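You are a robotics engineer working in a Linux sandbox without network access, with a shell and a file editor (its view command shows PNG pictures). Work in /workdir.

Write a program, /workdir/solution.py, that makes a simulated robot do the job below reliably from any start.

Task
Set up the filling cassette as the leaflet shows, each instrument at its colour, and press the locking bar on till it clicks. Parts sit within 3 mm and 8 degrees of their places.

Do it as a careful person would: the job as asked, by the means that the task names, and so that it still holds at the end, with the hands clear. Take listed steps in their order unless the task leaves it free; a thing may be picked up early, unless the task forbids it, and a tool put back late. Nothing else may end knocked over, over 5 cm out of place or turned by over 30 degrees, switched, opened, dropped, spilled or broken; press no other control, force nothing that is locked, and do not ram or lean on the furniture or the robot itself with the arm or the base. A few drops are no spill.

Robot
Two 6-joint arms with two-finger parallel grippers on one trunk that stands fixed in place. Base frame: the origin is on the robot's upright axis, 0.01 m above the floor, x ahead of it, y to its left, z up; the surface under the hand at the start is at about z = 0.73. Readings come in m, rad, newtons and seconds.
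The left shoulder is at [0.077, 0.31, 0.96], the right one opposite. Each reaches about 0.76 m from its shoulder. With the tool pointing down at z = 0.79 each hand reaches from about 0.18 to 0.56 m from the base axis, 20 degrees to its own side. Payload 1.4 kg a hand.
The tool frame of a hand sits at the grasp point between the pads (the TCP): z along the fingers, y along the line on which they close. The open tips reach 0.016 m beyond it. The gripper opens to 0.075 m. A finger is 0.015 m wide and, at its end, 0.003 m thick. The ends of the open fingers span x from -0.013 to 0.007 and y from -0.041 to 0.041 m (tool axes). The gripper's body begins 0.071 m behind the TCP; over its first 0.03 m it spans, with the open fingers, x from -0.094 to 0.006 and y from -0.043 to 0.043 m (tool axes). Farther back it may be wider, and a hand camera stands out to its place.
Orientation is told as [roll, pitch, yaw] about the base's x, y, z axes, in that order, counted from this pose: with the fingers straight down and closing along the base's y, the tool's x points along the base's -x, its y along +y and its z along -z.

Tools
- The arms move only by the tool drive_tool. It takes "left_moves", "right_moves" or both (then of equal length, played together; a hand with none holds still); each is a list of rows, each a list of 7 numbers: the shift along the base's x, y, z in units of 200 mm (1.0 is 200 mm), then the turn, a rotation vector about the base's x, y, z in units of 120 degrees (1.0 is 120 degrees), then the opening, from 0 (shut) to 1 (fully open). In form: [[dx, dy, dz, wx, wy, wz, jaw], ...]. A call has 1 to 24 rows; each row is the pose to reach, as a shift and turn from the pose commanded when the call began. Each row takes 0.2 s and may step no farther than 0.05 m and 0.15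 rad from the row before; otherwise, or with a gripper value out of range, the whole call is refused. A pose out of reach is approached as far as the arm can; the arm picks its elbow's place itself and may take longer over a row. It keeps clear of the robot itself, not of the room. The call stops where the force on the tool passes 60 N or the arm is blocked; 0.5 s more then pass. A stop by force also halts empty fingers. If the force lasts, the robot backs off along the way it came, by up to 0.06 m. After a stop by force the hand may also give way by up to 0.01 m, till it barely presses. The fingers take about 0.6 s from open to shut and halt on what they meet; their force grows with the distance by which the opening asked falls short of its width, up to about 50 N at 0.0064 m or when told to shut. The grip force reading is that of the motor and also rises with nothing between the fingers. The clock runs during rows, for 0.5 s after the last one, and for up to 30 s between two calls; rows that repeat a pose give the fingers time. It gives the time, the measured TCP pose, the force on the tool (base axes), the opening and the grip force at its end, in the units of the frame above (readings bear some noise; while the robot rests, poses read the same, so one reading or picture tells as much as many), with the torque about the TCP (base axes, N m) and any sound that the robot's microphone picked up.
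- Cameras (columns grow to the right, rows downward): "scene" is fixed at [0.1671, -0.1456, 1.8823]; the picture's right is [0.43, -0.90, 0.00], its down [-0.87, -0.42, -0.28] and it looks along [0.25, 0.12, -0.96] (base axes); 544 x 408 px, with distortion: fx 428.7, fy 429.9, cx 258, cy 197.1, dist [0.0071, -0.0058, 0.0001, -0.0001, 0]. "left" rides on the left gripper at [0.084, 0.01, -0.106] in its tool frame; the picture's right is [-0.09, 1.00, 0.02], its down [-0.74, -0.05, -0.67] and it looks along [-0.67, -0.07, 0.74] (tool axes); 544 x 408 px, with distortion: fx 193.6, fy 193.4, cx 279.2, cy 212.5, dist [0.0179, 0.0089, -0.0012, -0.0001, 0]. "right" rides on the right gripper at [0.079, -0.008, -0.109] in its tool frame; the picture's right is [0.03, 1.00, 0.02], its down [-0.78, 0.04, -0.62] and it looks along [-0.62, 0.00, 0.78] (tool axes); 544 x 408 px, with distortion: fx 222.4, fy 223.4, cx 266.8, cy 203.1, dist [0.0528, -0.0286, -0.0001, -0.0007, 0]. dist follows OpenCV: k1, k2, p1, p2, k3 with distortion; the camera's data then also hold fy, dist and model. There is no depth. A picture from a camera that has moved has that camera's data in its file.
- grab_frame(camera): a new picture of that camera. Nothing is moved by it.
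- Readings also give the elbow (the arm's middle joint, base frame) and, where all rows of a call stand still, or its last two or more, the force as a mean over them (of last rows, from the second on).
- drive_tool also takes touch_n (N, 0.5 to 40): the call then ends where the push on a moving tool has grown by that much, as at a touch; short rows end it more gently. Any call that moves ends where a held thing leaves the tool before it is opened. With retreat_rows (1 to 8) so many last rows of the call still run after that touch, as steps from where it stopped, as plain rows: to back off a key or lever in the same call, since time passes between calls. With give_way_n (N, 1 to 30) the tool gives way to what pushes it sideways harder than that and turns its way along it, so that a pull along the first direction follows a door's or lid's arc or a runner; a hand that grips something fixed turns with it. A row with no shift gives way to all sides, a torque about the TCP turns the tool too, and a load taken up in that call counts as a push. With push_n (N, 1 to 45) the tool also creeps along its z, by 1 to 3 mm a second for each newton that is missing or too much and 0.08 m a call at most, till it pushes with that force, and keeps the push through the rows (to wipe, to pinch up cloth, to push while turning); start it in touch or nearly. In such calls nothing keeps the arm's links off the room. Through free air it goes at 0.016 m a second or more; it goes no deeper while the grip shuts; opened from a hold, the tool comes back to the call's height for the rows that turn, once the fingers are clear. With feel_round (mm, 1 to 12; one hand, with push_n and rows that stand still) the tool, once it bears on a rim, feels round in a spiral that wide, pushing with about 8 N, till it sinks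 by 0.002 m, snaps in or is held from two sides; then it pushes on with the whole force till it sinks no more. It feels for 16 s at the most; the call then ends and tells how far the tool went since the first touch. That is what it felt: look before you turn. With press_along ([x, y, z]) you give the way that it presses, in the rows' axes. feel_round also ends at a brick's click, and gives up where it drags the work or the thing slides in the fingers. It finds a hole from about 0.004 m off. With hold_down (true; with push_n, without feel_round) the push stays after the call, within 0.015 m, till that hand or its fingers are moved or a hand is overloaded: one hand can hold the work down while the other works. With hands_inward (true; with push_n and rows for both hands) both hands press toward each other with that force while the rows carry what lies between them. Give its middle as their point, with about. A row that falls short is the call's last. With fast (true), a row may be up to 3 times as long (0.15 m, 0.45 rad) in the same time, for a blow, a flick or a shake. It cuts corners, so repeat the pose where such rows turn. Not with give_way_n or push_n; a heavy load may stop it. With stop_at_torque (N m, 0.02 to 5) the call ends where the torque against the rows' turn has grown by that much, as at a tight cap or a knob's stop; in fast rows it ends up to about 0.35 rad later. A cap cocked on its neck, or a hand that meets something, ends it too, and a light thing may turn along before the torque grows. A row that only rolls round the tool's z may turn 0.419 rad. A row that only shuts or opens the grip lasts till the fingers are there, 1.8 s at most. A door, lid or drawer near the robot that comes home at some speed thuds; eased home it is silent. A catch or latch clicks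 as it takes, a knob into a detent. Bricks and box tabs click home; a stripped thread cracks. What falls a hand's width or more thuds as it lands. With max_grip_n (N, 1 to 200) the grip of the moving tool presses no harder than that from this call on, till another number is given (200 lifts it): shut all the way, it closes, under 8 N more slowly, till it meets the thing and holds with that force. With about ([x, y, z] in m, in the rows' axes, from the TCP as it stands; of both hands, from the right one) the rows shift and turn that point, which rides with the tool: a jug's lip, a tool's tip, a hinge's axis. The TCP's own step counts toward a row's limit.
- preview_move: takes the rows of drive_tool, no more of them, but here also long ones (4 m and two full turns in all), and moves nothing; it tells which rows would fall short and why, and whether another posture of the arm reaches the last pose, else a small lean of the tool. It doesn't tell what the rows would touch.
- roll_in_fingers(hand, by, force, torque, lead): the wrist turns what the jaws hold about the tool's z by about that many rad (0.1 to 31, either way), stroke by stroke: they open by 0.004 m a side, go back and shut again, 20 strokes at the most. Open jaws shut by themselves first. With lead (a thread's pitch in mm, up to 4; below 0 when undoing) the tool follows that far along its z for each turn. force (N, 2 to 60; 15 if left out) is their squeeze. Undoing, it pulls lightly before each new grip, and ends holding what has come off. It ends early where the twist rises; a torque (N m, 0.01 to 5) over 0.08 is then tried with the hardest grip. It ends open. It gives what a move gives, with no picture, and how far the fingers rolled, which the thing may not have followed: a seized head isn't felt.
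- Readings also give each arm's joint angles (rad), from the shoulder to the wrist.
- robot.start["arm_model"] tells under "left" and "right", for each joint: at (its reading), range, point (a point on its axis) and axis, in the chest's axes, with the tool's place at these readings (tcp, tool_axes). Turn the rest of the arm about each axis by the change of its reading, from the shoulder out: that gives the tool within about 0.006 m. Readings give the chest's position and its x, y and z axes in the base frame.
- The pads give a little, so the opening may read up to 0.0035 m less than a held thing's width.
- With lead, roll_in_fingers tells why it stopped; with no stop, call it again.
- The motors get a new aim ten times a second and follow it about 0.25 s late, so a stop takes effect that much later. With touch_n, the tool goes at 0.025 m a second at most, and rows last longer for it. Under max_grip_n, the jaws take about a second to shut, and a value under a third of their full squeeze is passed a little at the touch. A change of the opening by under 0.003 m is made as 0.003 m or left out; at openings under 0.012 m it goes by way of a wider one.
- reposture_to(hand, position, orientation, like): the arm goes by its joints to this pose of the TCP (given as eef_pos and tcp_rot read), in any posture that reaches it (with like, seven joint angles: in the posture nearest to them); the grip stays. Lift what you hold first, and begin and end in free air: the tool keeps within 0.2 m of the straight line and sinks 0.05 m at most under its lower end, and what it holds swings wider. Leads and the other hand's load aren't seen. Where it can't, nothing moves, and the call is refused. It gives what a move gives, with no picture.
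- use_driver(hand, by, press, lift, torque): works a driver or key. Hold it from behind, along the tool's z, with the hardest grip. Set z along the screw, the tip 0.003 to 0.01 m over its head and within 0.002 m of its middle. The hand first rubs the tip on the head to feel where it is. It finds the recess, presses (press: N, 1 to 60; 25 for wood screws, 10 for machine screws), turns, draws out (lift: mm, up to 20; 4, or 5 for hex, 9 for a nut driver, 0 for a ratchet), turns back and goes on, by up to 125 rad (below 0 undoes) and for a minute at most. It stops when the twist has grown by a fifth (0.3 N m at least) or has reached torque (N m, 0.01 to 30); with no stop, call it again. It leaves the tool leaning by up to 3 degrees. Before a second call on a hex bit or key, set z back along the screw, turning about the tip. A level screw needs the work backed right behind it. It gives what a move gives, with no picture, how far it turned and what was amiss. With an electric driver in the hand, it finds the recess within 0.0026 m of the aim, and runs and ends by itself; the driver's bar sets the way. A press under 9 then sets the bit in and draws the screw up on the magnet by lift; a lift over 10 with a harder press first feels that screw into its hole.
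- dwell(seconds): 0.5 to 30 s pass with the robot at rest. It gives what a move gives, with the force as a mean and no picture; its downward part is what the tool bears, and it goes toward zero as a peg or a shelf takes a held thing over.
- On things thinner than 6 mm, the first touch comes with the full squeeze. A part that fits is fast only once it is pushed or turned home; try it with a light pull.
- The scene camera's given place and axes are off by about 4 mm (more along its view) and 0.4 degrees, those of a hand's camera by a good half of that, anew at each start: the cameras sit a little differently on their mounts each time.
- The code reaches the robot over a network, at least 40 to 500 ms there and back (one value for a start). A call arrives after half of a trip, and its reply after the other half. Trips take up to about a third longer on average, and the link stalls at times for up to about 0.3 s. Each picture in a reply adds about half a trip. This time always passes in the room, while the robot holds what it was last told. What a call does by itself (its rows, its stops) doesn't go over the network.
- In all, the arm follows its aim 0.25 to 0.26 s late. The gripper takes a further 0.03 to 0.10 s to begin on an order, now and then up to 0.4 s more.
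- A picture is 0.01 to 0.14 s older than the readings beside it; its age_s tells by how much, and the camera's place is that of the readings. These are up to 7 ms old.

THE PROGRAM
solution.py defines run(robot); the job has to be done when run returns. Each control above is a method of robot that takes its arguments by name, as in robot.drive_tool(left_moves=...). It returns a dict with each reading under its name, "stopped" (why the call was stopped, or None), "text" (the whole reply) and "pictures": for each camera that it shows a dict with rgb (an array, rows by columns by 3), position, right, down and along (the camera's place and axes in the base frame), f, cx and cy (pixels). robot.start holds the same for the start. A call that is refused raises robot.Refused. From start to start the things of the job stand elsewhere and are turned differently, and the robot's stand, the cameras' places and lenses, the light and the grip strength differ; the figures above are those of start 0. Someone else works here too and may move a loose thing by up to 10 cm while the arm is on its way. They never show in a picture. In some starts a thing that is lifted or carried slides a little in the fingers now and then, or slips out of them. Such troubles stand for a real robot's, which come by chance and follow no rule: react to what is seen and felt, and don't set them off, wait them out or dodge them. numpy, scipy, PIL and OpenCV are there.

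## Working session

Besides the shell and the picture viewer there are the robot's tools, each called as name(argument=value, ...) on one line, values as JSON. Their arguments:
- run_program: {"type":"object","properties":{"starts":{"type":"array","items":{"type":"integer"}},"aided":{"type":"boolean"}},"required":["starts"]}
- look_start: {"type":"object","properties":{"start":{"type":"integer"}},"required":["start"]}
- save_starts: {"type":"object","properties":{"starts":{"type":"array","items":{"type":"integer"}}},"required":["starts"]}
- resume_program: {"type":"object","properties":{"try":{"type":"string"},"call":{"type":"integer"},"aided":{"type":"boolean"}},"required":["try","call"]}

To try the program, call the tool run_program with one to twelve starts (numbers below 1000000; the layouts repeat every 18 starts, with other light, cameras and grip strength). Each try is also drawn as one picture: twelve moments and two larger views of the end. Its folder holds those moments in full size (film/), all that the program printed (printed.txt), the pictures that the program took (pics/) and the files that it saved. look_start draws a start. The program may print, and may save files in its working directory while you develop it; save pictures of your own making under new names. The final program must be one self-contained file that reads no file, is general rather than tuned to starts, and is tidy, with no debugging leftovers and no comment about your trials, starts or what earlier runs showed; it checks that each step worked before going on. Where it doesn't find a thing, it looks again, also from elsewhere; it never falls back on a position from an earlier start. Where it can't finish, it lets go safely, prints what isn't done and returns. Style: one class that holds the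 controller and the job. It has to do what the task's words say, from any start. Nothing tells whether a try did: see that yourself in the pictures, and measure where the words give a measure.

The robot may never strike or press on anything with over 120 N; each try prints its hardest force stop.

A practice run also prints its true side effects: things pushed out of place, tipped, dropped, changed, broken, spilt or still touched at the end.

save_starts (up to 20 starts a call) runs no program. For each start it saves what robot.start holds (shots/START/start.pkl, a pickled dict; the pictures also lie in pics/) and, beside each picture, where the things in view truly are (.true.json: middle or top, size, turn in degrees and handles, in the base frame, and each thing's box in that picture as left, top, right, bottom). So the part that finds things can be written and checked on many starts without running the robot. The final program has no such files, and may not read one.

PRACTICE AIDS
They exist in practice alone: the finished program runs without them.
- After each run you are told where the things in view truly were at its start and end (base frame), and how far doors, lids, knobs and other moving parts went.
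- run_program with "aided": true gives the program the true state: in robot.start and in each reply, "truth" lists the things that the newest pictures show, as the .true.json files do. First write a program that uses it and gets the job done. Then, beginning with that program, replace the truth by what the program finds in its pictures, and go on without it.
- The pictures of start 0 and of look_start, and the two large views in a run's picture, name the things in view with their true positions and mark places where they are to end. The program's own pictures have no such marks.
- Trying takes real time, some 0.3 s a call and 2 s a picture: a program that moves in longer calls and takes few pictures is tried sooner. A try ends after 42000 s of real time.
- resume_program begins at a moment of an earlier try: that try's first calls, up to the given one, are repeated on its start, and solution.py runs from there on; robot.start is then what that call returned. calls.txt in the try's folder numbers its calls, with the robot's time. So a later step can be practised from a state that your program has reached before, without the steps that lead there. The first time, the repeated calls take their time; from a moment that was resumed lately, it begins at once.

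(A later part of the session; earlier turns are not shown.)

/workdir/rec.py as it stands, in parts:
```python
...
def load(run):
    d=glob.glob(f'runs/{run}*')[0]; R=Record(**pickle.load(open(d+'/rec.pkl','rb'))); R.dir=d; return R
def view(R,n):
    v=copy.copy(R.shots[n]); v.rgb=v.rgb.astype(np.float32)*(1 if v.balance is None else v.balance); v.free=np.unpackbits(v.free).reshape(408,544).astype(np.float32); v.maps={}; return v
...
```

```bash
cd /workdir && cat src/3b_job.py src/3c_job.py
```

```text
    # ------------------------------------------------------------ keeping track of things

    def seat(self, part):
        return self.cassette @ pose(part.place * self.unit) @ turn("z", part.yaw)

    def solids(self, part, T=None):
        return [apply(part.pose if T is None else T, solid * self.unit) for solid in part.kind.solids]

    def foot(self, part, T):
        return apply(T, part.kind.shape.corners * self.unit)[:, 2].min()

    def others(self, part=None):
        return [other for other in self.parts if other is not part and other.pose is not None]

    def screens(self, part):
        """Everything that may hide some of this part."""
        return self.others(part) + [Record(pose=self.cassette, kind=PATTERN.kind)]

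    def over_cassette(self, T):
        return (abs((inv(self.cassette) @ T)[:2, 3]) < np.array([145, 95]) * self.unit).all()

    def offset(self, part, T, goal):
        """The largest distance, sideways and in height, of the part's ends from where they should be."""
        points = part.kind.ends * self.unit
        error = min((apply(T @ option, points) - apply(goal, points) for option in part.turns[:2]), key=norm)
        return norm(error[:, :2], axis=1).max(), abs(error[:, 2]).max()

    def move_cassette(self, found):
        """Takes a new pose for the cassette and for all that lies in it."""
        held = [arm.held for arm in self.arms.values()]
        for part in self.others():
            if self.over_cassette(part.pose) and not any(part is other for other in held):
                part.pose = found @ inv(self.cassette) @ part.pose
        self.cassette = found

    def sight_cassette(self, view):
        """Measures the cassette's pose anew, as this hand in this posture sees it."""
        level = self.levelled(self.cassette, self.table + FLOOR_HEIGHT * self.unit)
        for guess, shift in ((self.cassette, 0.0025), (level, 0.002), (level, 0.005)):
            found = track_cassette(view, guess, shift, self.unit, self.others())
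            log('    cassette', None if found is None else difference(found, self.cassette) * 1e3)  #dev
            if found is not None:
                return self.move_cassette(found)
        self.astray = True
        raise RuntimeError("the cassette is not where it was")

    def regain_cassette(self):
        """Finds the cassette after it has been moved."""
        hand = HANDS[int(self.cassette[1, 3] + self.chance.normal(0, 0.05) > 0)]
        self.park(HANDS[hand == HANDS[0]])
        self.arms[hand].jaw = 1.0
        self.move_cassette(self.levelled(self.find_cassette(hand)[1], self.table + FLOOR_HEIGHT * self.unit))
        self.astray = False

    def at_rest(self, part, T):
        """The pose with a slight tilt taken out; an instrument's roll is taken as none."""
        if part.kind is HANDLE:
            slope = np.arcsin(T[2, 0]) if abs(T[2, 0]) > 0.04 else 0.0
            return pose(T[:3, 3], rot(UP * np.arctan2(T[1, 0], T[0, 0])) @ rot(-ACROSS * slope))
        index = abs(T[2, :3]).argmax()
        lean = np.cross(T[:3, index] * np.sign(T[2, index]), UP)
        return nudged(T, np.r_[0, 0, 0, lean]) if norm(lean) < 0.025 else T

    def refit(self, view, part, guess, shift, rise=0.003, tilt=0.01):
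        """A convincing fit of a lying part within about this shift, rise and tilt of a guess; or None."""
        guess = self.at_rest(part, guess)
        corners = part.kind.shape.corners * self.unit
        yaw = 1e-4 if len(part.turns) > 2 and abs(guess[2, 2]) > 0.9 else min(shift / corners.max(), 0.15)
        frame = guess if part.kind is HANDLE else pose(apply(guess, corners.mean(0)))
        spread = [shift, shift, rise, 1e-4 if part.kind is HANDLE else tilt, tilt, yaw]
        fit = fit_part(view, part, guess, frame, spread, self.unit, self.screens(part))
        log_fit(view, part, guess, fit)  #dev
        return fit if convincing(part, fit) else None

    def locate(self, view, part, shift):
        """Measures the pose of a lying part from close by; gives how far it is from where it was thought to be."""
        before = part.pose
        fits = [self.refit(view, part, before, shift, min(shift, 0.003))]
        if not fits[0] or fits[0].edge < 0.5:
            fits += [self.refit(view, part, before, 0.007), self.refit(view, part, before, 0.004, 0.004, 0.15)]
        scores = [fit.edge + fit.tint - 0.06 * rank if fit else -1 for rank, fit in enumerate(fits)]
        part.last, part.pose = before, fits[np.argmax(scores)].pose if any(fits) else None
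        if part.pose is None:
            raise RuntimeError(f"the {part.name} is not where it was")
        return max(self.offset(part, part.pose, before))

    def judge(self, view, part):
        """Looks whether a part sits in its seat."""
        seat = self.seat(part)
        fit = fit_part(view, part, seat, seat, [0.0015, 0.0015, 0.0002, 0.001, 0.001, 0.015], self.unit,
                       self.screens(part))
        log_fit(view, part, seat, fit)  #dev
        part.seated = convincing(part, fit) and norm(difference(fit.pose, seat)[:3]) < part.kind.leeway * MM
        log('  JUDGE', view.n, part.name, part.seated, fit and untwist(inv(seat) @ fit.pose)[:3] * 1e3, fit and '%.2f' % fit.edge)  #dev
        if part.seated:
            part.pose = fit.pose
        return part.seated

    def detect(self, view, part, around):
        """Looks for a part anywhere in a picture of a place."""
        best, lead = None, 0
        for rest in part.kind.rests:
            for support in (16, 3) if part.kind is HANDLE else (5,):
                for T in part_candidates(view, part, rest, around, self.table + support * self.unit, self.unit):
                    for tilt in (0.01,) if part.last is None else (0.01, 0.15):
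                        fit = self.refit(view, part, T, 0.005, 0.003 + 0.03 * tilt, tilt)
                        if fit and fit.share > (0.7 if part.last is None else 0.5) and not self.taken(part, fit.pose):
                            score = fit.edge + fit.tint + 0.1 * rest[2, 2] - 0.5 * tilt
                            best, lead = (fit.pose, score) if score > lead else (best, lead)
        if best is not None and len(part.turns) == 1:
            lead = mirror_lead(view, self.at_rest(part, best), self.unit)
            log('    mirror', lead)  #dev
            best = None if lead is None or abs(lead) < 0.03 else best @ turn("z", 0 if lead > 0 else 180)
        if best is not None:
            part.pose = self.at_rest(part, best)
            log('  found', view.n, part.name, best[:3, 3] * 1e3, best[2, :3])  #dev

    def taken(self, part, T):
        """Whether a part at this pose would have its middle within another part."""
        for other in self.others(part):
            corners = other.kind.shape.corners
            middle = apply(inv(other.pose) @ T, part.kind.shape.corners.mean(0) * self.unit) / self.unit
            if ((middle > corners.min(0) - 2) & (middle < corners.max(0) + 2)).all():
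                return True
        return False

    def look_at(self, aim, distance, heading=0):
        """A picture of a place on the table by the hand that gets there best; None if neither does."""
        poses, costs = [], []
        for yaw in range(-90, 91, 15):
            for pitch in range(-20, 31, 10):
                T = pose(aim) @ turn("z", yaw) @ turn("y", -pitch) @ DOWN
                poses.append(T @ pose(np.array([0.33, 0, -0.94]) * distance - [0.08, 0, -0.11]))
                costs.append(abs(pitch + 5) / 20 + abs(yaw - heading) / 60 + 100 * (poses[-1][2, 3] < self.table + 0.08))
        costs = np.array([costs + reach_cost(hand, np.array(poses)) for hand in HANDS])
        costs += [[norm(self.tool(hand)[:2, 3] - aim[:2])] for hand in HANDS]
        if costs.min() > 100:
            return None
        side, index = np.unravel_index(costs.argmin(), costs.shape)
        self.bring_in(HANDS[side], poses[index])
        return self.look(HANDS[side])

    def search(self, part):
        """Looks where the part was last, or beside its fellows, and from there on over the table."""
        fellows = [other for other in self.parts if (other.kind is HANDLE) == (part.kind is HANDLE)]
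        places = [np.array([x, y]) for x in (0.3, 0.4, 0.5, 0.6) for y in np.arange(-0.54, 0.5, 0.17)]
        visited = []
        for count in range(14):
            near = [other.pose[:2, 3] for other in fellows if other.pose is not None and not other.seated]
            likely = self.cassette[:2, 3] + ([0, 0.3] if part.kind is HANDLE else [0.02, -0.32])
            likely = part.last[:2, 3] if part.last is not None else np.mean(near, 0) if near else likely
            fresh = [p for p in [likely + [x, 0] for x in (0, 0.07, -0.075)] + places
                     if all(norm((p - seen) * [1, 0.6]) > 0.05 for seen in visited)]
            visited.append(min(fresh, key=lambda p: norm(p - likely)))
            distance = 0.27 if part.kind is HANDLE else 0.23
            view = self.look_at(np.r_[visited[-1], self.table + 0.02], distance, self.chance.normal(0, 30) * (count > 1))
            log(' search', part.name, visited[-1] * 1e3)  #dev
            for other in fellows if view else ():
                if other.pose is None:
                    self.detect(view, other, visited[-1])
            if part.pose is not None:
                return
        raise RuntimeError(f"the {part.name} was not found")

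    def survey(self, view, part):
        """Measures anew what lies around a part; what is gone from there counts as lost."""
        for other in self.others(part):
            if not other.seated and norm(other.pose[:3, 3] - part.pose[:3, 3]) < 0.08:
                fit = self.refit(view, other, other.pose, 0.003)
                if fit and fit.share > 0.5:
                    other.pose = self.at_rest(other, fit.pose)

    # ------------------------------------------------------------ planning

    def obstacles(self, part):
        solids = [apply(self.cassette, solid * self.unit) for solid in CASSETTE]
        return solids + [solid for other in self.others(part) for solid in self.solids(other)]

    def room(self, part, T):
        """What stands around a part at this pose, with a tight and with an ample margin."""
        foot, middle = self.foot(part, T), T[:3, 3]
        solids = [box((-1, 2), (-1, 1), (min(foot, self.table + 0.007),))] + self.obstacles(part)
        if part.kind is HANDLE and foot > self.table + 0.009 and not self.over_cassette(T):
            solids += [apply(self.at_rest(part, T), rib * self.unit) for rib in RACK_RIBS]
        return Record(middle=middle, reliefs=[relief(middle, solids, MM), relief(middle, solids, 4.5 * MM)])

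    def best_move(self, part, start, goals, boldness=0.0):
        """The best hand, grip and end pose for carrying a part from a start to one place; or None."""
        tools, widths, costs = grips(part.kind, start, self.unit)
        costs = costs + boldness * self.chance.random(len(costs))
        ends = goals[:, None] @ tools
        total = np.array([costs + reach_cost(hand, start @ tools) + reach_cost(hand, ends) for hand in HANDS])
        total += lean_cost(start @ tools) + lean_cost(ends)
        usable = np.isfinite(total).any((0, 1))
        if not usable.any():
            return None
        total[..., usable] += crowding(self.room(part, start), start @ tools[usable], widths[usable])
        h, t, g = np.unravel_index(np.argsort(total, None)[:1500], total.shape)
        total = total[h, t, g] + crowding(self.room(part, goals[0]), ends[t, g], widths[g])
        i = total.argmin()
        move = Record(hand=HANDS[h[i]], grip=tools[g[i]], width=widths[g[i]], goal=goals[t[i]], cost=total[i])
        return move if np.isfinite(move.cost) else None

    def stopovers(self, part):
        """Free places where a part can be set down in order to take it anew."""
        size = part.kind.shape.corners.max()
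        spots = [T for kind, T in self.vacated if (kind is HANDLE) == (part.kind is HANDLE)
                 and kind.shape.corners.max() > 0.7 * size]
        if part.kind is HANDLE:
            spots += [self.seat(other) for other in self.parts if other.kind is HANDLE]
            spots += [self.cassette @ pose(np.array([-24, 0, 5]) * self.unit)]
        elif not self.over_cassette(part.pose):
            spots += [self.upright(part, part.pose)]
        points = (part.kind.shape.points[::7] * [1, 0.8, 0] + [0, 0, 3]) * self.unit
        solids = self.obstacles(part)
        return [T for T in spots if intrusion(relief(T[:3, 3], solids, 0.2 * MM), T[:3, 3], apply(T, points)) < 0]

    def upright(self, part, T):
        """The pose in which a part would stand where it lies."""
        return self.levelled(T, self.foot(part, T))

    def tipped_up(self, part, spot):
        """Poses over a spot from which a toppled part, let go, falls a quarter turn nearer to upright."""
        R, poses = part.pose[:3, :3], []
        axis = np.cross(R[:, 2], UP) if R[2, 2] > -0.7 else R[:, 0]
        angle = np.arccos(R[2, 2]) if R[2, 2] > -0.7 else np.pi / 2
        standing = rot(axis / norm(axis) * angle) @ R
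        heading = np.arctan2(spot[1, 0], spot[0, 0]) - np.arctan2(standing[1, 0], standing[0, 0])
        for yaw in (0, 180) if part.kind is RAIL or part.kind is BAR else range(0, 360, 30):
            for tilt in np.radians([12, 24]):
                T = pose(spot[:3, 3], rot(UP * (heading + np.radians(yaw))) @ rot(axis / norm(axis) * (angle - tilt)) @ R)
                poses.append(raised(T, spot[2, 3] - self.foot(part, T)))
        return np.array(poses)

    def plan(self, part, boldness):
        """The next move that brings the part to its seat, or nearer to it."""
        seats = self.seat(part) @ np.array(part.turns)
        toppled = part.kind is not HANDLE and part.pose[2, 2] < 0.7
        best = None if toppled else self.best_move(part, part.pose, seats, boldness)
        final = best
        for spot in self.stopovers(part) if best is None or best.cost > 6 else ():
            goals = self.tipped_up(part, spot) if toppled else spot @ np.array(part.kind.turns)
            first = self.best_move(part, part.pose, goals, boldness)
            second = first and self.best_move(part, spot if toppled else first.goal, seats)
            if second and (best is None or first.cost + second.cost + 2 < best.cost):
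                best = first
                best.cost += second.cost + 2
        if best is None:
            part.last, part.pose = part.pose, None
            raise RuntimeError(f"no grip brings the {part.name} to its place")
        best.final, best.guided = best is final, self.over_cassette(best.goal)
        best.relative = inv(self.cassette) @ best.goal
        return best

    # ------------------------------------------------------------ taking

    def approach(self, part, boldness):
        """Brings a hand over the part and measures it there; gives the move, or None if the part is in its seat."""
        for _ in range(3):
            move = self.plan(part, boldness)
            log('PLAN', self.robot.n, part.name, move.hand, angles(part.pose @ move.grip), '>', angles(move.goal @ move.grip), 'cost %.1f' % move.cost, apply(move.grip, PAD) * 1e3, '' if move.final else move.goal[:3, 3] * 1e3)  #dev
            self.bring_in(move.hand, raised(part.pose @ move.grip, 0.055))
            view = self.look(move.hand)
            if self.over_cassette(part.pose):
                self.sight_cassette(view)
                if max(self.offset(part, part.pose, self.seat(part))) < 0.004 and self.judge(view, part):
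                    return None
            moved = self.locate(view, part, 0.004)
            self.survey(view, part)
            crowded = crowding(self.room(part, part.pose), (part.pose @ move.grip)[None], np.array([move.width]))
            if moved < 0.008 and np.isfinite(crowded):
                return move
        raise RuntimeError(f"the {part.name} could not be measured")

    def pick(self, part, move):
        hand, arm = move.hand, self.arms[move.hand]
        arm.jaw = (move.width + 2 * PLAY) / JAW
        tip = apply(part.pose @ move.grip, gripper_points(move.width))[:, 2].min()
        above = np.vstack(self.solids(part))[:, 2].max() - tip + 0.005
        self.move(hand, raised(part.pose @ move.grip, above + 0.002), step=0.015)
        if self.locate(self.look(hand), part, 0.0015) > 0.005:
            raise RuntimeError(f"the {part.name} has moved")
        grasp = part.pose @ move.grip
        self.settle(hand, raised(grasp, above), 0.001)
        self.shift(hand, np.r_[0, 0, grasp[2, 3] + MM - self.tool(hand)[2, 3], 0, 0, 0])
        self.settle(hand, grasp, 0.0009)
        log('   at grasp', difference(self.tool(hand), grasp) * 1e3)  #dev
        if self.tool(hand)[2, 3] > grasp[2, 3] + 0.003:
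            raise RuntimeError(f"the fingers did not get round the {part.name}")
        self.set_jaw(hand, 0, max_grip_n=GRIP_FORCE)
        log('   gap %.1f' % ((self.gap(hand) - move.width) * 1e3), self.reply[hand + '_grip_force'])  #dev
        if abs(self.gap(hand) - move.width + MM) > 3.5 * MM:
            raise RuntimeError(f"the {part.name} is not in the fingers")
        view = self.look(hand)
        hold = inv(view.tool) @ part.pose
        hold = pose(-ACROSS * apply(hold @ move.grip, PAD)[1]) @ hold
        part.last, part.seated = part.pose, False
        arm.held, arm.hold, arm.squash = part, hold, np.eye(4)
        if part.kind is RAIL and abs(hold[1, 0]) > 0.9 and self.sight_held(view, 0.003):
            # The soft rail shortens in the grip, which makes it look farther away than it is.
            true, seen = (norm((inv(T) @ arm.mount)[1:3, 3]) for T in (hold, arm.hold))
            arm.hold, arm.squash = hold, np.diag([np.clip(true / seen, 0.9, 1), 1, 1, 1])
            log('   squash %.3f' % arm.squash[0, 0])  #dev
        self.sight_held(view, 0.001)
        if not self.over_cassette(part.last) and not any(norm(T - part.last) < 0.02 for _, T in self.vacated):
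            self.vacated.append((part.kind, self.at_rest(part, part.last) if part.kind is HANDLE
                                 else self.upright(part, part.last)))

    def sight_held(self, view, slide):
        """Measures how the part sits in the fingers, which it may have slid in by about this much."""
        arm = self.arms[view.name]
        part, guess = arm.held, view.tool @ arm.hold @ arm.squash
        spread = [slide, 0.3 * min(slide, 0.002), slide, 0.01, 25 * slide, 0.01]
        fit = fit_part(view, part, guess, view.tool @ pose(PAD), spread, self.unit, self.screens(part))
        log_fit(view, part, guess, fit)  #dev
        if convincing(part, fit):
            part.pose = fit.pose @ inv(arm.squash)
            arm.hold = inv(view.tool) @ part.pose
        return convincing(part, fit)

    # ------------------------------------------------------------ setting down

    def carry(self, hand, goal, height):
        """Lifts the held part just clear of everything and takes it to this height over a goal."""
        arm = self.arms[hand]
        part, here, there = arm.held, self.tool(hand), goal @ inv(arm.hold)
        top = max(solid[:, 2].max() for solid in self.obstacles(part)) + 0.012
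        load = np.vstack(self.solids(part, arm.hold) + gripper_hulls(self.gap(hand)))
        up, down = (max(top - apply(T, load)[:, 2].min(), 0.014, least) for T, least in ((here, 0), (there, height)))
        self.move(hand, raised(here, 0.012), step=0.006)
        self.move(hand, raised(here, up), raised(there, down), raised(there, height), step=0.025)

    def measure(self, move, slide=0.0005):
        """Sees the held part and the cassette in one picture; gives the pose that the part is to end in."""
        part = self.arms[move.hand].held
        if self.gap(move.hand) < 0.5 * move.width:
            raise RuntimeError(f"the {part.name} has slipped out")
        view = self.look(move.hand)
        if not (self.sight_held(view, slide) or self.sight_held(view, 0.004) or self.sight_held(view, 0.009)):
            raise RuntimeError(f"the {part.name} is not seen in the fingers")
        if slide > MM:
            self.sight_held(view, MM)
        if move.guided:
            self.sight_cassette(view)
            move.goal = self.cassette @ move.relative
        if len(part.turns) > 2 and move.goal[2, 2] > 0.999:
            spin = inv(move.goal) @ part.pose
            move.goal = move.goal @ pose(R=rot(UP * np.arctan2(spin[1, 0], spin[0, 0])))
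        log('   error', view.n, untwist(inv(move.goal) @ part.pose) * 1e3)  #dev

    def align(self, move, aside, tolerance):
        """Steers the held part till it hangs at this offset from its goal."""
        arm = self.arms[move.hand]
        for count in range(5):
            sideways, vertical = self.offset(arm.held, arm.held.pose, pose(aside) @ move.goal)
            if sideways < tolerance * (1 + 0.15 * count) and vertical < 0.0018:
                return
            target = pose(aside) @ move.goal @ inv(arm.hold)
            if joints(move.hand, target)[1] < 0:
                raise RuntimeError(f"the {arm.held.name} has turned too far in the fingers")
            self.settle(move.hand, target, 0.6 * tolerance)
            self.measure(move)

    def put(self, part, move):
        """Carries the part to its goal and lowers it; where it meets an edge, lifts it and tries a little aside."""
        hand, entry = move.hand, part.kind.entry * self.unit
        self.carry(hand, move.goal, entry + 0.016)
        self.measure(move, 0.003)
        for aside in (0, 0, 1.2 * MM, -1.2 * MM, 0):
            self.align(move, UP * (entry + 0.003) + aside * self.tool(hand)[:3, 0], part.kind.aim * MM)
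            error = difference(move.goal @ inv(self.arms[hand].hold), self.tool(hand))
            self.shift(hand, error * [0.5, 0.5, 1, 0.5, 0.5, 0.5])
            self.measure(move, MM)
            sideways, vertical = self.offset(part, part.pose, move.goal)
            log('   down %.1f %.1f' % (sideways * 1e3, vertical * 1e3), self.reply[hand + '_contact_force'])  #dev
            if vertical < entry - 0.0028 or self.clicked:
                break
            self.shift(hand, np.r_[0, 0, entry + 0.004, 0, 0, 0])
            self.measure(move, MM)
        else:
            raise RuntimeError(f"the {part.name} does not go in")
        if part.kind is BAR and move.final:
            self.press(hand)
        elif part.kind is HANDLE and move.final:
            self.centre(move)
        elif vertical > 0.0015:
            self.shift(hand, np.r_[0, 0, MM - vertical, 0, 0, 0])

    def centre(self, move):
        """Slides an instrument along its notches till it lies midway."""
        part = self.arms[move.hand].held
        for count in range(4):
            along, _, high = (inv(move.goal) @ part.pose)[:3, 3]
            if abs(along) < 0.0008 + 0.0002 * count and high < 0.002:
                return
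            self.shift(move.hand, np.r_[-0.7 * along * move.goal[:3, 0] + 0.7 * (0.0007 - high) * UP, 0, 0, 0])
            self.measure(move)

    def press(self, hand):
        """Pushes down, harder each time, till the click is heard; then takes the push off."""
        start = self.tool(hand)
        for force in (8, 18, 30, 45):
            if not self.clicked:
                self.drive(hand, [self.arms[hand].command] * 8, push_n=force, press_along=[0, 0, -1])
                log('   pressed', force, self.reply['text'][-200:].replace('\n', '|'), self.reply[hand + '_contact_force'], difference(self.tool(hand), start) * 1e3)  #dev
                self.look(hand)  #dev
        self.drive(hand, [self.arms[hand].command] * 2)  #dev
        log('   after', self.reply[hand + '_contact_force'], difference(self.tool(hand), start) * 1e3)  #dev

    def let_go(self, hand):
        """Opens the fingers a little and lifts the hand clear."""
        arm = self.arms[hand]
        arm.held = None
        if arm.jaw == 0:
            self.set_jaw(hand, self.gap(hand) + 2 * PLAY + MM)
        if self.tool(hand)[2, 3] < self.table + 0.07:
            self.shift(hand, np.r_[0, 0, 0.015, 0, 0, 0])
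            self.move(hand, raised(self.tool(hand), 0.04))
            log('   clear', difference(self.read(hand), arm.command) * 1e3)  #dev

    def back_out(self, hand):
        """After a setback: a part that is still held goes back where it came from, one that is not is lost."""
        arm, part = self.arms[hand], self.arms[hand].held
        with suppress(RuntimeError):
            if part and self.gap(hand) > 0.004 and not self.clicked:
                self.carry(hand, part.last, 0.008)
                self.shift(hand, np.r_[0, 0, -0.008, 0, 0, 0], touch_n=8)
        if part and self.gap(hand) <= 0.004:
            part.last, part.pose = part.pose, None
        for _ in range(2):
            with suppress(RuntimeError):
                return self.let_go(hand)

    # ------------------------------------------------------------ the steps

    def install(self, part):
        """Brings a part to its seat, in as many moves as it takes, and sees that it sits there."""
        setbacks = 0
        for _ in range(9):
            try:
                if self.astray:
                    self.regain_cassette()
                if part.pose is None:
                    self.search(part)
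                move = self.approach(part, 0.4 * setbacks)
                if move:
                    self.clicked = False
                    self.pick(part, move)
                    self.put(part, move)
                    self.let_go(move.hand)
                if move and move.final:
                    self.set_jaw(move.hand, JAW)
                    view = self.look(move.hand)
                    self.sight_cassette(view)
                    if not self.judge(view, part):
                        self.locate(view, part, 0.003)
            except RuntimeError as error:
                log('SETBACK', self.robot.n, error)  #dev
                part.trouble, setbacks = str(error), setbacks + 1
                for hand in HANDS:
                    self.back_out(hand)
            if part.seated or (part.kind is BAR and self.clicked):
                return

    def review(self):
        """Looks over the whole cassette: is each part still in its seat?"""
        spots = np.array([-76, 28, 110])
        for x in spots:
            aim = apply(self.cassette, np.array([x, 0, 15]) * self.unit)
            view = self.look_at(aim, 0.2) or self.look_at(aim, 0.26)
            self.sight_cassette(view)
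            for part in self.parts:
                if part.seated and x == spots[abs(spots - part.place[0]).argmin()]:
                    self.judge(view, part)

    def run(self):
        self.calibrate()
        for part in self.parts:
            if part.pose is None:
                self.search(part)
        for _ in range(3):
            for part in self.parts[:-1]:
                if not part.seated:
                    self.install(part)
            self.review()
            if all(part.seated for part in self.parts[:-1]):
                break
        self.install(self.parts[-1])
        for hand in HANDS:
            self.park(hand)
```

```bash
cd /workdir && cat dev/base.py dev/full.py rec.py show.py side.py brief.py; ls runs
```

```text
# ======== development only
import pickle, time, os, copy
np.set_printoptions(precision=1, suppress=True, linewidth=200)
LOG = open('log.txt', 'a', buffering=1) if not os.environ.get('OFFLINE') else None
def log(*a): print(*a, file=LOG)
class Tap:
    def __init__(s, robot): s.r = robot; s.start = robot.start; s.Refused = robot.Refused; s.n = 0; s.rec = []; s.truth = []
    def __getattr__(s, name):
        def f(**k):
            r = getattr(s.r, name)(**k); s.n += 1; s.rec.append((name, k, r))
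            if name == 'grab_frame': s.truth = r.get('truth') or []
            if r.get('stopped'): log('  STOPPED', s.n, r['stopped'])
            for key in r:
                if 'sound' in key or 'hear' in key: log('  SOUND', s.n, key, r[key])
            return r
        return f
def log_fit(view, part, guess, fit):
    if fit is None: log('    fit', getattr(view, 'n', ''), part.name, None)
    else: log('    fit', getattr(view, 'n', ''), part.name, difference(fit.pose, guess) * 1e3, 'sh %.2f e %.2f t %.2f f %.2f' % (fit.share, fit.edge, fit.tint, fit.fill), '' if convincing(part, fit) else 'NO')
def angles(T):
    y = T[:3, 1]; yaw = np.arctan2(-y[0], y[1]); roll = np.arcsin(y[2]); L = (rot(UP * yaw) @ rot(ALONG * roll)).T @ T[:3, 2]
    return 'yaw %.0f pitch %.0f roll %.0f' % tuple(np.degrees([yaw, np.arctan2(L[0], -L[2]), roll]))
import traceback
def run(robot):
    tap = Tap(robot); j = CassetteJob(tap); t = time.time(); shots = {}
    look = j.look
    def spy(camera):
        v = look(camera); w = copy.copy(v); w.maps = {}; w.rgb = tap.rec[-1][2]['pictures'][camera]['rgb']; w.free = np.packbits(v.free > .5)
        w.balance = j.balance.get(camera); w.truth = tap.truth; w.cassette = j.cassette; w.parts = [(p.pose, p.seated) for p in j.parts]
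        a = j.arms.get(camera); w.held = None if not a or not a.held else (next(i for i, p in enumerate(j.parts) if p is a.held), a.hold); w.gap = a and j.gap(camera); w.command = a and a.command
        shots[v.n] = w; return v
    j.look = spy
    try: j.run()
    except Exception: log(traceback.format_exc()); print(traceback.format_exc()[-600:])
    print('real %.0f s, %d calls, %d pictures, not seated:' % (time.time() - t, tap.n, len(shots)), [p.name for p in j.parts if not p.seated])
    calls = [(n, k, {a: b for a, b in r.items() if a not in ('pictures', 'truth')}) for n, k, r in tap.rec]
    pickle.dump(dict(shots=shots, calls=calls, unit=j.unit, table=j.table, vacated=[T for _, T in j.vacated], arms={h: Record(**{**vars(a), 'held': None}) for h, a in j.arms.items()}), open('rec.pkl', 'wb'))
import os,sys; os.environ['OFFLINE']='1'
from job import *
import pickle,glob,time
from tomo import stack
np.set_printoptions(precision=1,suppress=True,linewidth=200)
def load(run):
    d=glob.glob(f'runs/{run}*')[0]; R=Record(**pickle.load(open(d+'/rec.pkl','rb'))); R.dir=d; return R
def view(R,n):
    v=copy.copy(R.shots[n]); v.rgb=v.rgb.astype(np.float32)*(1 if v.balance is None else v.balance); v.free=np.unpackbits(v.free).reshape(408,544).astype(np.float32); v.maps={}; return v
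def state(R,n):
    v=view(R,n); j=CassetteJob.__new__(CassetteJob); j.unit=R.unit; j.table=R.table; j.vacated=[]; j.cassette=v.cassette; j.parts=make_parts(); j.arms=copy.deepcopy(R.arms); j.robot=Record(n=n); j.chance=np.random.default_rng(0)
    for p,(T,s) in zip(j.parts,v.parts): p.pose,p.seated=T,s
    if v.held: a=j.arms[v.name]; a.held=j.parts[v.held[0]]; a.hold=v.held[1]
    return j,v
def thing(v,name):
    L=[t for t in v.truth if t['name'].startswith(name)]; return L[0] if L else None
def pic(v,marks=(),k=1.5,crop=(0,0,544,240)):
    x0,y0,x1,y1=crop; im=cv2.resize(np.clip(v.rgb[y0:y1,x0:x1,::-1],0,255).astype(np.uint8),None,fx=k,fy=k,interpolation=cv2.INTER_CUBIC)
    for px,c in marks:
        for p in px: cv2.circle(im,tuple(np.round(((p-[x0,y0]+.5)*k-.5)*8).astype(int).tolist()),5,c,-1,cv2.LINE_AA,3)
    im=np.ascontiguousarray(im[::-1,::-1]); cv2.putText(im,str(v.n),(4,18),0,.6,(0,255,255),2); return im
def sheet(ims,cols=2,name='a'): cv2.imwrite(f'v/{name}.png',stack([ims[i:i+cols] for i in range(0,len(ims),cols)]))
if __name__=='__main__':
    R=load(sys.argv[1]); ns=[min(R.shots,key=lambda m:abs(m-int(n))) for n in sys.argv[2:]]; big=len(ns)<=6
    sheet([pic(view(R,n),k=1.5 if big else 1) for n in ns],2 if big else 3)
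# show.py  run:n:partindex ...   crops around the believed pose after picture n
from rec import *
cache={}; ims=[]
K=float(os.environ.get('K',3)); W=int(os.environ.get('W',45)); H=int(os.environ.get('H',W))
for a in sys.argv[1:]:
    r,ns,i=a.split(':'); R=cache.get(r) or load(r); cache[r]=R; i=int(i)
    for n in ns.split(','):
        n=min(R.shots,key=lambda m:abs(m-int(n))); j,v=state(R,n); nxt=R.shots[min([m for m in R.shots if m>n] or [n])]; p=j.parts[i]
        T=v.tool@nxt.held[1] if nxt.held and nxt.held[0]==i else nxt.parts[i][0]; c=(0,255,0)
        if T is None or (v.held and not nxt.held): T=p.pose; c=(0,0,255)
        e=outline(v,p.kind.shape,T,R.unit,j.screens(p)); x,y=project(v,apply(T,p.kind.shape.corners.mean(0)*R.unit)).astype(int)
        x=np.clip(x,W,544-W); y=np.clip(y,H,408-H); ims.append(pic(v,[(e.pixels,c)],K,(x-W,y-H,x+W,y+H)))
sheet(ims,max(1,int(1400/(2*W*K))))
# rectified on the vertical plane through the part's axis, facing the camera
from rec import *
import cam
cache={}; ims=[]
for a in sys.argv[1:]:
    r,ns,i=a.split(':'); R=cache.get(r) or load(r); cache[r]=R; i=int(i)
    for n in ns.split(','):
        n=min(R.shots,key=lambda m:abs(m-int(n))); j,v=state(R,n); nxt=R.shots[min([m for m in R.shots if m>n])]; p=j.parts[i]
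        T=p.pose if nxt.held or nxt.parts[i][0] is None else nxt.parts[i][0]
        if T[2,2]<.7: c=apply(T,p.kind.shape.corners.mean(0)*R.unit); T=pose(c-UP*.0124,rot(UP*np.arctan2(-T[0,1],T[1,1])))
        f=fit_part(v,p,j.levelled(T,T[2,3]),pose(T[:3,3]),[.002]*3+[1e-4,1e-4,.02],R.unit); T=f.pose
        d=v.camera[:3,3]-T[:3,3]; F=pose(T[:3,3],rot(UP*(np.arctan2(d[1],d[0])+np.pi/2)))
        if i==12: F=max((T@turn('z',a) for a in (0,90,180,270)),key=lambda G:-G[:3,1]@d)
        F=F@turn('x',90); bx=(-24,24,-14,46) if i==12 else (-18,18,-14,46); k=8
        g=plane_grid(np.arange(bx[0],bx[1],1/k),np.arange(bx[3],bx[2],-1/k)); im=cv2.remap(v.rgb,project(v,apply(F,g*R.unit)).astype(np.float32),None,cv2.INTER_CUBIC)
        im=np.clip(255*(np.clip(im,0,255)/np.percentile(im,99))**.7,0,255).astype(np.uint8)
        e=apply(inv(F),v.camera[:3,3]); P=apply(inv(F),f.edges.points); P=(e+(P-e)*(e[2]/(e[2]-P[:,2]))[:,None])/R.unit
        for q in P: cv2.circle(im,(int((q[0]-bx[0])*k),int((bx[3]-q[1])*k)),1,(0,255,0),-1)
        ims.append(cam.grid(im,bx,k,5)); print(n,'elev %.0f'%np.degrees(np.arctan2(d[2],norm(d[:2]))),'e %.2f t %.2f f %.2f'%(f.edge,f.tint,f.fill),'z %.1f'%((T[2,3]-R.table)*1e3))
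sheet(ims,4)
import sys,re,glob
for d in sorted(glob.glob('runs/'+sys.argv[1]+'*')):
    print('==',d); out=''
    for l in open(d+'/log.txt'):
        w=l.replace('[',' ').replace(']',' ').split()
        if not w: continue
        if w[0]=='PLAN': out+=f"\n{w[1]} {w[2][:3]}{'' if l.count('[')==1 else '*'} "
        elif w[0]=='error': out+='.'
        elif w[0]=='down': out+=f"d{w[1]}/{w[2]} "
        elif w[0]=='JUDGE':
            ok='True' in w; k=w.index(str(ok)); out+=(f"{w[2][:3]}{'+' if ok else '-NO'}({','.join(w[k+1:k+3]+w[-1:]*(not ok))}) " if not ok or len(sys.argv)>2 else '+')
        elif w[0]=='SETBACK': out+='!'+' '.join(w[1:2]+w[3:])[:60]+' '
        elif w[0]=='search': out+='S'
        elif w[0]=='SOUND': out+=f'<{w[1]} {" ".join(w[3:])}>'
        elif w[0]=='pressed': out+='P'+w[1]+' '
        elif w[0]=='Traceback': out+='CRASH'
    L=out.split('\n'); print(' | '.join(x.strip() for x in L))
002_start0
003_start3
005_start1
005_start16
005_start7
006_start16
007_start16
008_start1
009_start1
009_start16
009_start7
010_start1
010_start16
011_start10
011_start5
011_start9
```

View /workdir/start0/pics/000_scene.png

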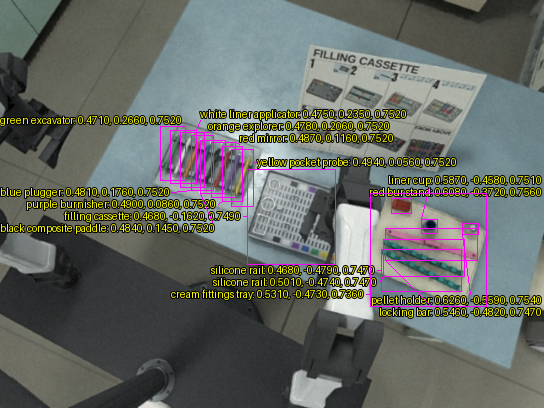

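```bash
cd /workdir && python3 brief.py 011 | cut -c1-3500; python3 -c "
from rec import *
R=load('011_start5'); n=sorted(R.shots)[30]; v=view(R,n)
import json
s=json.load(open(glob.glob('shots/5/pics/*scene*.true.json')[0])) if glob.glob('shots/5/pics/*scene*.true.json') else json.load(open(glob.glob('shots/5/*scene*.true.json')[0]))
for t in (s if isinstance(s,list) else s.get('things',s)): print(t)
"
```

```text
== runs/011_start10
SSS | 41 rai ....d0.7/4.8 ..d0.2/5.0 ....d0.8/4.6 .....d1.3/2.6 +!103 grip brings the rail to its place S | 105 rai ....d0.9/2.7 + | 131 red* ...d0.2/2.2 | 155 red ....d1.0/4.0 .+ | 183 ora* ...d0.7/2.1 | 205 ora ....d1.1/1.2 ora-NO(1.9,-0.9,0.64) | 238 ora ora-NO(2.1,-0.8,0.64) .....d1.4/3.4 ..+ | 276 yel ...!300 cassette is not where it was | 308 yel ..!329 cassette is not where it was | 337 yel ...d1.1/0.1 + | 359 gre ...d1.6/6.3 ...d1.9/6.8 ...d0.8/5.2 .+ | 404 blu .....d0.7/4.8 .+ | 438 pur ....d1.3/2.0 + | 463 whi ...d0.7/2.3 .+ | 487 bla ...d0.5/0.9 + | 508 pel ......d3.8/10.8 .......d1.0/10.8 .......d2.2/10.3 .......d2.7/10.4 .......d3.7/10.1 .!705 pellet holder does not go in | 712 pel .....d2.0/10.3 ..d3.6/10.2 .......d1.5/10.3 .......d2.0/10.1 .....d0.6/9.9 .!837 pellet holder does not go in | 844 pel !848 pellet holder has moved | 850 pel !866 pellet holder is not in the fingers | 869 pel !871 pellet holder is not where it was S!873 grip brings the pellet holder to its place S!875 grip brings the pellet holder to its place SSSS!877 grip brings the pellet holder to its place SSSS!879 grip brings the pellet holder to its place | 879 lin !883 liner cup is not where it was S | 887 lin !891 liner cup is not where it was S | 895 lin !899 liner cup is not where it was S | 903 lin !907 liner cup is not where it was S | 911 lin !915 liner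 cup is not where it was S | 919 lin ..!946 liner cup is not seen in the fingers | 953 lin !957 liner cup has moved | 959 lin !974 fingers did not get round the liner cup | 976 lin !988 fingers did not get round the liner cup | 990 bur ....d1.9/2.5 +++++++++whi-NO(2.3,0.9,0.74) ++ | 1027 whi whi-NO(2.3,0.7,0.78) ...d1.1/1.3 .+ | 1052 pel !1054 grip brings the pellet holder to its place SSS!1056 grip brings the pellet holder to its place SSS!1058 grip brings the pellet holder to its place SSSS!1060 grip brings the pellet holder to its place SSSS!1062 grip brings the pellet holder to its place SSSS!1064 grip brings the pellet holder to its place SSS!1066 grip brings the pellet holder to its place SSSS!1068 grip brings the pellet holder to its place SSSS!1070 grip brings the pellet holder to its place | 1070 lin | 1072 lin .....d0.8/2.1 +++++++++++++SSS!1120 grip brings the pellet holder to its place SSS!1122 grip brings the pellet holder to its place SSSS!1124 grip brings the pellet holder to its place SSS!1126 grip brings the pellet holder to its place SSS!1128 grip brings the pellet holder to its place SSSS!1130 grip brings the pellet holder to its place SSS!1132 grip brings the pellet holder to its place SSS!1134 grip brings the pellet holder to its place SSSS!1136 grip brings the pellet holder to its place ++++++++++++ | 1142 loc ...d0.3/4.2 P8 <1165 snap>P18 +
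== runs/011_start5
SSSSSS | 47 rai .....d1.0/3.6 + | 85 rai ...d0.9/3.2 + | 109 red ...d2.3/2.3 ...+ | 139 ora ...d0.6/1.7 + | 161 yel ....d0.7/1.8 + | 184 gre ...d0.9/2.2 + | 204 blu ...d0.4/1.8 + | 226 pur ...d1.4/4.7 ...+ | 255 whi ...d1.1/3.0 .+ | 281 bla ...d0.8/3.7 ..+ | 308 pel* | 311 pel* !323 fingers did not get round the pellet holder | 325 pel* | 327 pel* !340 fingers did not get round the pellet holder | 342 pel* !344 pellet holder is not where it was SSS | 350 pel* !352 pellet holder is not where it was SSS!358 grip brings the pellet holder to its place S!360 grip brings the pellet holder to its place S!362 grip brings the pellet holder to its place S!364 grip brings the pellet holder to its place S!366 grip brings the pellet holder to its place | 366 lin ...d0.6/0.7 + | 391 bur* ...d2.4/5.1 ...d2.1/4.6 ..d1.4/5.1 ...d0.4/4.7 .....d2.6/4.1 | 450 bur ....d1.0/6.0 ..d0.6/6.3 .......d0.5/6.2 .......d1.5/6.5 ....d0.7/6.8 .!555 bur stand does not go in | 562 bur ....d0.4/5.6 ..d0.7/5.8 .......d0.4/5.7 ....d0.3/5.2 ....d1.2/5.2 .!650 bur stand does not go in | 657 bur ....d0.8/4.6 ...d1.4/4.3 +++red-NO(2.2,0.4,0.51) +yel-NO(2.1,0.2,0.71) +++++++ | 707 red + | 710 yel +S | 715 pel* !717 pellet holder is not where it was SS!719 grip brings the pellet holder to its place SSS!721 grip brings the pellet holder to its place SSSS!724 grip brings the pellet holder to its place SSSS!726 grip brings the pellet holder to its place SSSS!728 grip brings the pellet holder to its place SSS | 730 pel* !734 pellet holder is not where it was SSS!736 grip brings the pellet holder to its place SSSS | 738 pel !742 pellet holder has moved ++red-NO(2.3,0.3,0.54) ++++++++bur-NO(2.1,2.3,0.49) | 751 red red-NO(2.1,0.3,0.55) ...d0.7/1.4 +!774 grip brings the pellet holder to its place SS!777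 grip brings the pellet holder to its place SSS!780 grip brings the pellet holder to its place SS!783 grip brings the pellet holder to its place SSS!786 grip brings the pellet holder to its place SSS!789 grip brings the pellet holder to its place SSS!791 grip brings the pellet holder to its place SS!793 grip brings the pellet holder to its place SSSS!795 grip brings the pellet holder to its place | 795 bur +++++yel-NO(2.2,-0.2,0.74) +++whi-NO(2.1,-0.4,0.77) ++bur-NO(1.9,2.3,0.52) !805 grip brings the locking bar to its place S!807 grip brings the locking bar to its place S!809 grip brings the locking bar to its place S!811 grip brings the locking bar to its place S!813 grip brings the locking bar to its place S!815 grip brings the locking bar to its place S!817 grip brings the locking bar to its place S!819 grip brings the locking bar to its place S!821 grip brings the locking bar to its place
== runs/011_start9
SSSS | 44 rai ...d0.5/1.7 + | 70 rai ....d0.4/2.3 + | 101 red ...d0.8/0.2 red-NO(-3.8,0.3,0.43) | 123 red | 125 red ...d0.8/0.3 + | 146 ora ...d0.8/2.3 .+ | 169 yel ...d1.3/0.3 .+ | 193 gre .......d1.3/2.5 ..gre-NO(-0.,0.4,0.25) | 233 gre ....d0.9/3.6 .+ | 264 blu ...d0.4/2.4 blu-NO(-2.7,-0.6,0.35) | 288 blu blu-NO(-2.2,-0.6,0.48) ...d0.8/0.8 + | 312 pur ....d0.9/2.6 ..+ | 340 whi ......d0.8/0.2 + | 373 bla .!392 black instrument is not seen in the fingers | 398 bla | 402 bla !406 black instrument has moved | 408 bla !412 black instrument has moved | 414 bla !425 fingers did not get round the black instrument | 427 bla .!445 cassette is not where it was | 454 bla .!471 cassette is not where it was | 480 bla .!497 cassette is not where it was | 506 bla* ...d1.4/3.6 | 530 bla ...d0.9/1.2 + | 553 pel ....d1.8/10.8 .......d2.3/12.4 .......d5.0/13.5 .......d10.3/5.0 .......d11.3/5.6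 .!737 pellet holder does not go in | 743 pel | 745 pel ....d0.6/1.1 + | 778 lin* !782 liner cup is not where it was S | 786 lin !790 liner cup is not where it was S | 794 lin !798 liner cup is not where it was S | 802 lin !806 liner cup is not where it was S | 810 lin !814 liner cup is not where it was S | 818 lin !820 liner cup is not where it was S | 822 lin !826 liner cup is not where it was S | 830 lin !832 liner cup is not where it was S | 834 lin !838 liner cup is not where it was | 840 bur .......d0.8/1.2 +++++++++++++S | 889 lin !893 liner cup is not where it was S | 897 lin !901 liner cup is not where it was S | 905 lin !919 liner cup is not seen in the fingers | 925 lin !929 liner cup is not where it was S | 933 lin !937 liner cup is not where it was S | 941 lin !945 liner cup is not where it was S | 949 lin !953 liner cup is not where it was S | 957 lin !961 liner cup is not where it was S | 965 lin !969 liner cup is not where it was ++++++++++++S | 979 lin !983 liner cup is not where it was S | 987 lin !991 liner cup is not where it was S | 995 lin !999 liner cup is not where it was S | 1003 lin !1007 liner cup is not where it was S | 1011 lin !1015 liner cup is not where it was S | 1019 lin !1023 liner cup is not where it was S | 1027 lin !1031 liner cup is not where it was S | 1035 lin !1039 liner cup is not where it was S | 1043 lin !1047 liner cup is not where it was ++++++++++++ | 1055 loc ...d0.5/1.4 P8 P18 P30 <1078 snap>P45 +
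{'name': 'filling cassette', 'centre': [0.414, 0.006, 0.761], 'size': [0.299, 0.196, 0.037], 'yaw': -87.0, 'tilt': 0, 'foot_top_z': [0.743, 0.78], 'box': [197, 180, 356, 306]}
{'name': 'silicone rail', 'centre': [0.347, -0.31, 0.759], 'size': [0.215, 0.012, 0.021], 'yaw': 95.0, 'tilt': 0, 'foot_top_z': [0.749, 0.77], 'box': [355, 307, 462, 346]}
{'name': 'silicone rail', 'centre': [0.393, -0.318, 0.759], 'size': [0.215, 0.012, 0.021], 'yaw': -80.0, 'tilt': 0, 'foot_top_z': [0.749, 0.77], 'box': [366, 291, 471, 322]}
{'name': 'red mirror', 'centre': [0.45, 0.264, 0.765], 'size': [0.021, 0.171, 0.01], 'yaw': -89.0, 'tilt': 6, 'foot_top_z': [0.758, 0.771], 'box': [162, 153, 197, 217]}
{'name': 'orange explorer', 'centre': [0.448, 0.354, 0.765], 'size': [0.013, 0.172, 0.01], 'yaw': -89.0, 'tilt': 6, 'foot_top_z': [0.759, 0.77], 'box': [135, 140, 161, 190]}
{'name': 'yellow pocket probe', 'centre': [0.452, 0.204, 0.765], 'size': [0.017, 0.172, 0.01], 'yaw': -89.0, 'tilt': 6, 'foot_top_z': [0.759, 0.771], 'box': [188, 160, 219, 227]}
{'name': 'green excavator', 'centre': [0.447, 0.413, 0.765], 'size': [0.011, 0.168, 0.01], 'yaw': -89.0, 'tilt': 6, 'foot_top_z': [0.759, 0.77], 'box': [103, 132, 137, 195]}
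{'name': 'blue plugger', 'centre': [0.451, 0.234, 0.765], 'size': [0.011, 0.168, 0.01], 'yaw': -89.0, 'tilt': 6, 'foot_top_z': [0.759, 0.77], 'box': [175, 157, 206, 222]}
{'name': 'purple burnisher', 'centre': [0.449, 0.324, 0.765], 'size': [0.011, 0.168, 0.01], 'yaw': -89.0, 'tilt': 6, 'foot_top_z': [0.759, 0.77], 'box': [139, 144, 171, 209]}
{'name': 'white liner applicator', 'centre': [0.448, 0.383, 0.765], 'size': [0.011, 0.17, 0.01], 'yaw': -89.0, 'tilt': 6, 'foot_top_z': [0.759, 0.77], 'box': [113, 137, 150, 198]}
{'name': 'black composite paddle', 'centre': [0.45, 0.293, 0.765], 'size': [0.01, 0.166, 0.01], 'yaw': -89.0, 'tilt': 6, 'foot_top_z': [0.759, 0.77], 'box': [149, 149, 185, 212]}
{'name': 'red bur stand', 'centre': [0.512, -0.244, 0.769], 'size': [0.025, 0.045, 0.039], 'yaw': -58.0, 'tilt': 0, 'foot_top_z': [0.749, 0.788], 'box': [393, 230, 411, 254]}
{'name': 'liner cup', 'centre': [0.516, -0.322, 0.763], 'size': [0.031, 0.031, 0.029], 'yaw': 93.0, 'tilt': 0, 'foot_top_z': [0.749, 0.778], 'box': [428, 245, 446, 262]}
{'name': 'pellet holder', 'centre': [0.534, -0.368, 0.767], 'size': [0.025, 0.025, 0.036], 'yaw': 61.0, 'tilt': 0, 'foot_top_z': [0.749, 0.785], 'box': [452, 246, 469, 262]}
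{'name': 'locking bar', 'centre': [0.465, -0.305, 0.757], 'size': [0.242, 0.017, 0.021], 'yaw': 92.0, 'tilt': 90, 'foot_top_z': [0.749, 0.765], 'box': [366, 253, 478, 298]}
{'name': 'grey drying tray', 'centre': [0.449, 0.308, 0.756], 'size': [0.258, 0.207, 0.027], 'yaw': -89.0, 'tilt': 0, 'foot_top_z': [0.743, 0.77], 'box': [93, 127, 230, 238]}
```

```bash
cd /workdir && K=3.8 W=45 python3 show.py 011_start10:510,512,520,524,530,540:10 011_start9:555,557,565,570,580,770:10 && cp v/a.png v/b.png && K=3.8 W=45 python3 show.py 011_start10:881,883,1076,1085,1095:11 011_start9:780,782:11 011_start5:368,370,378,382,388:11
```

```text
(no output)
```

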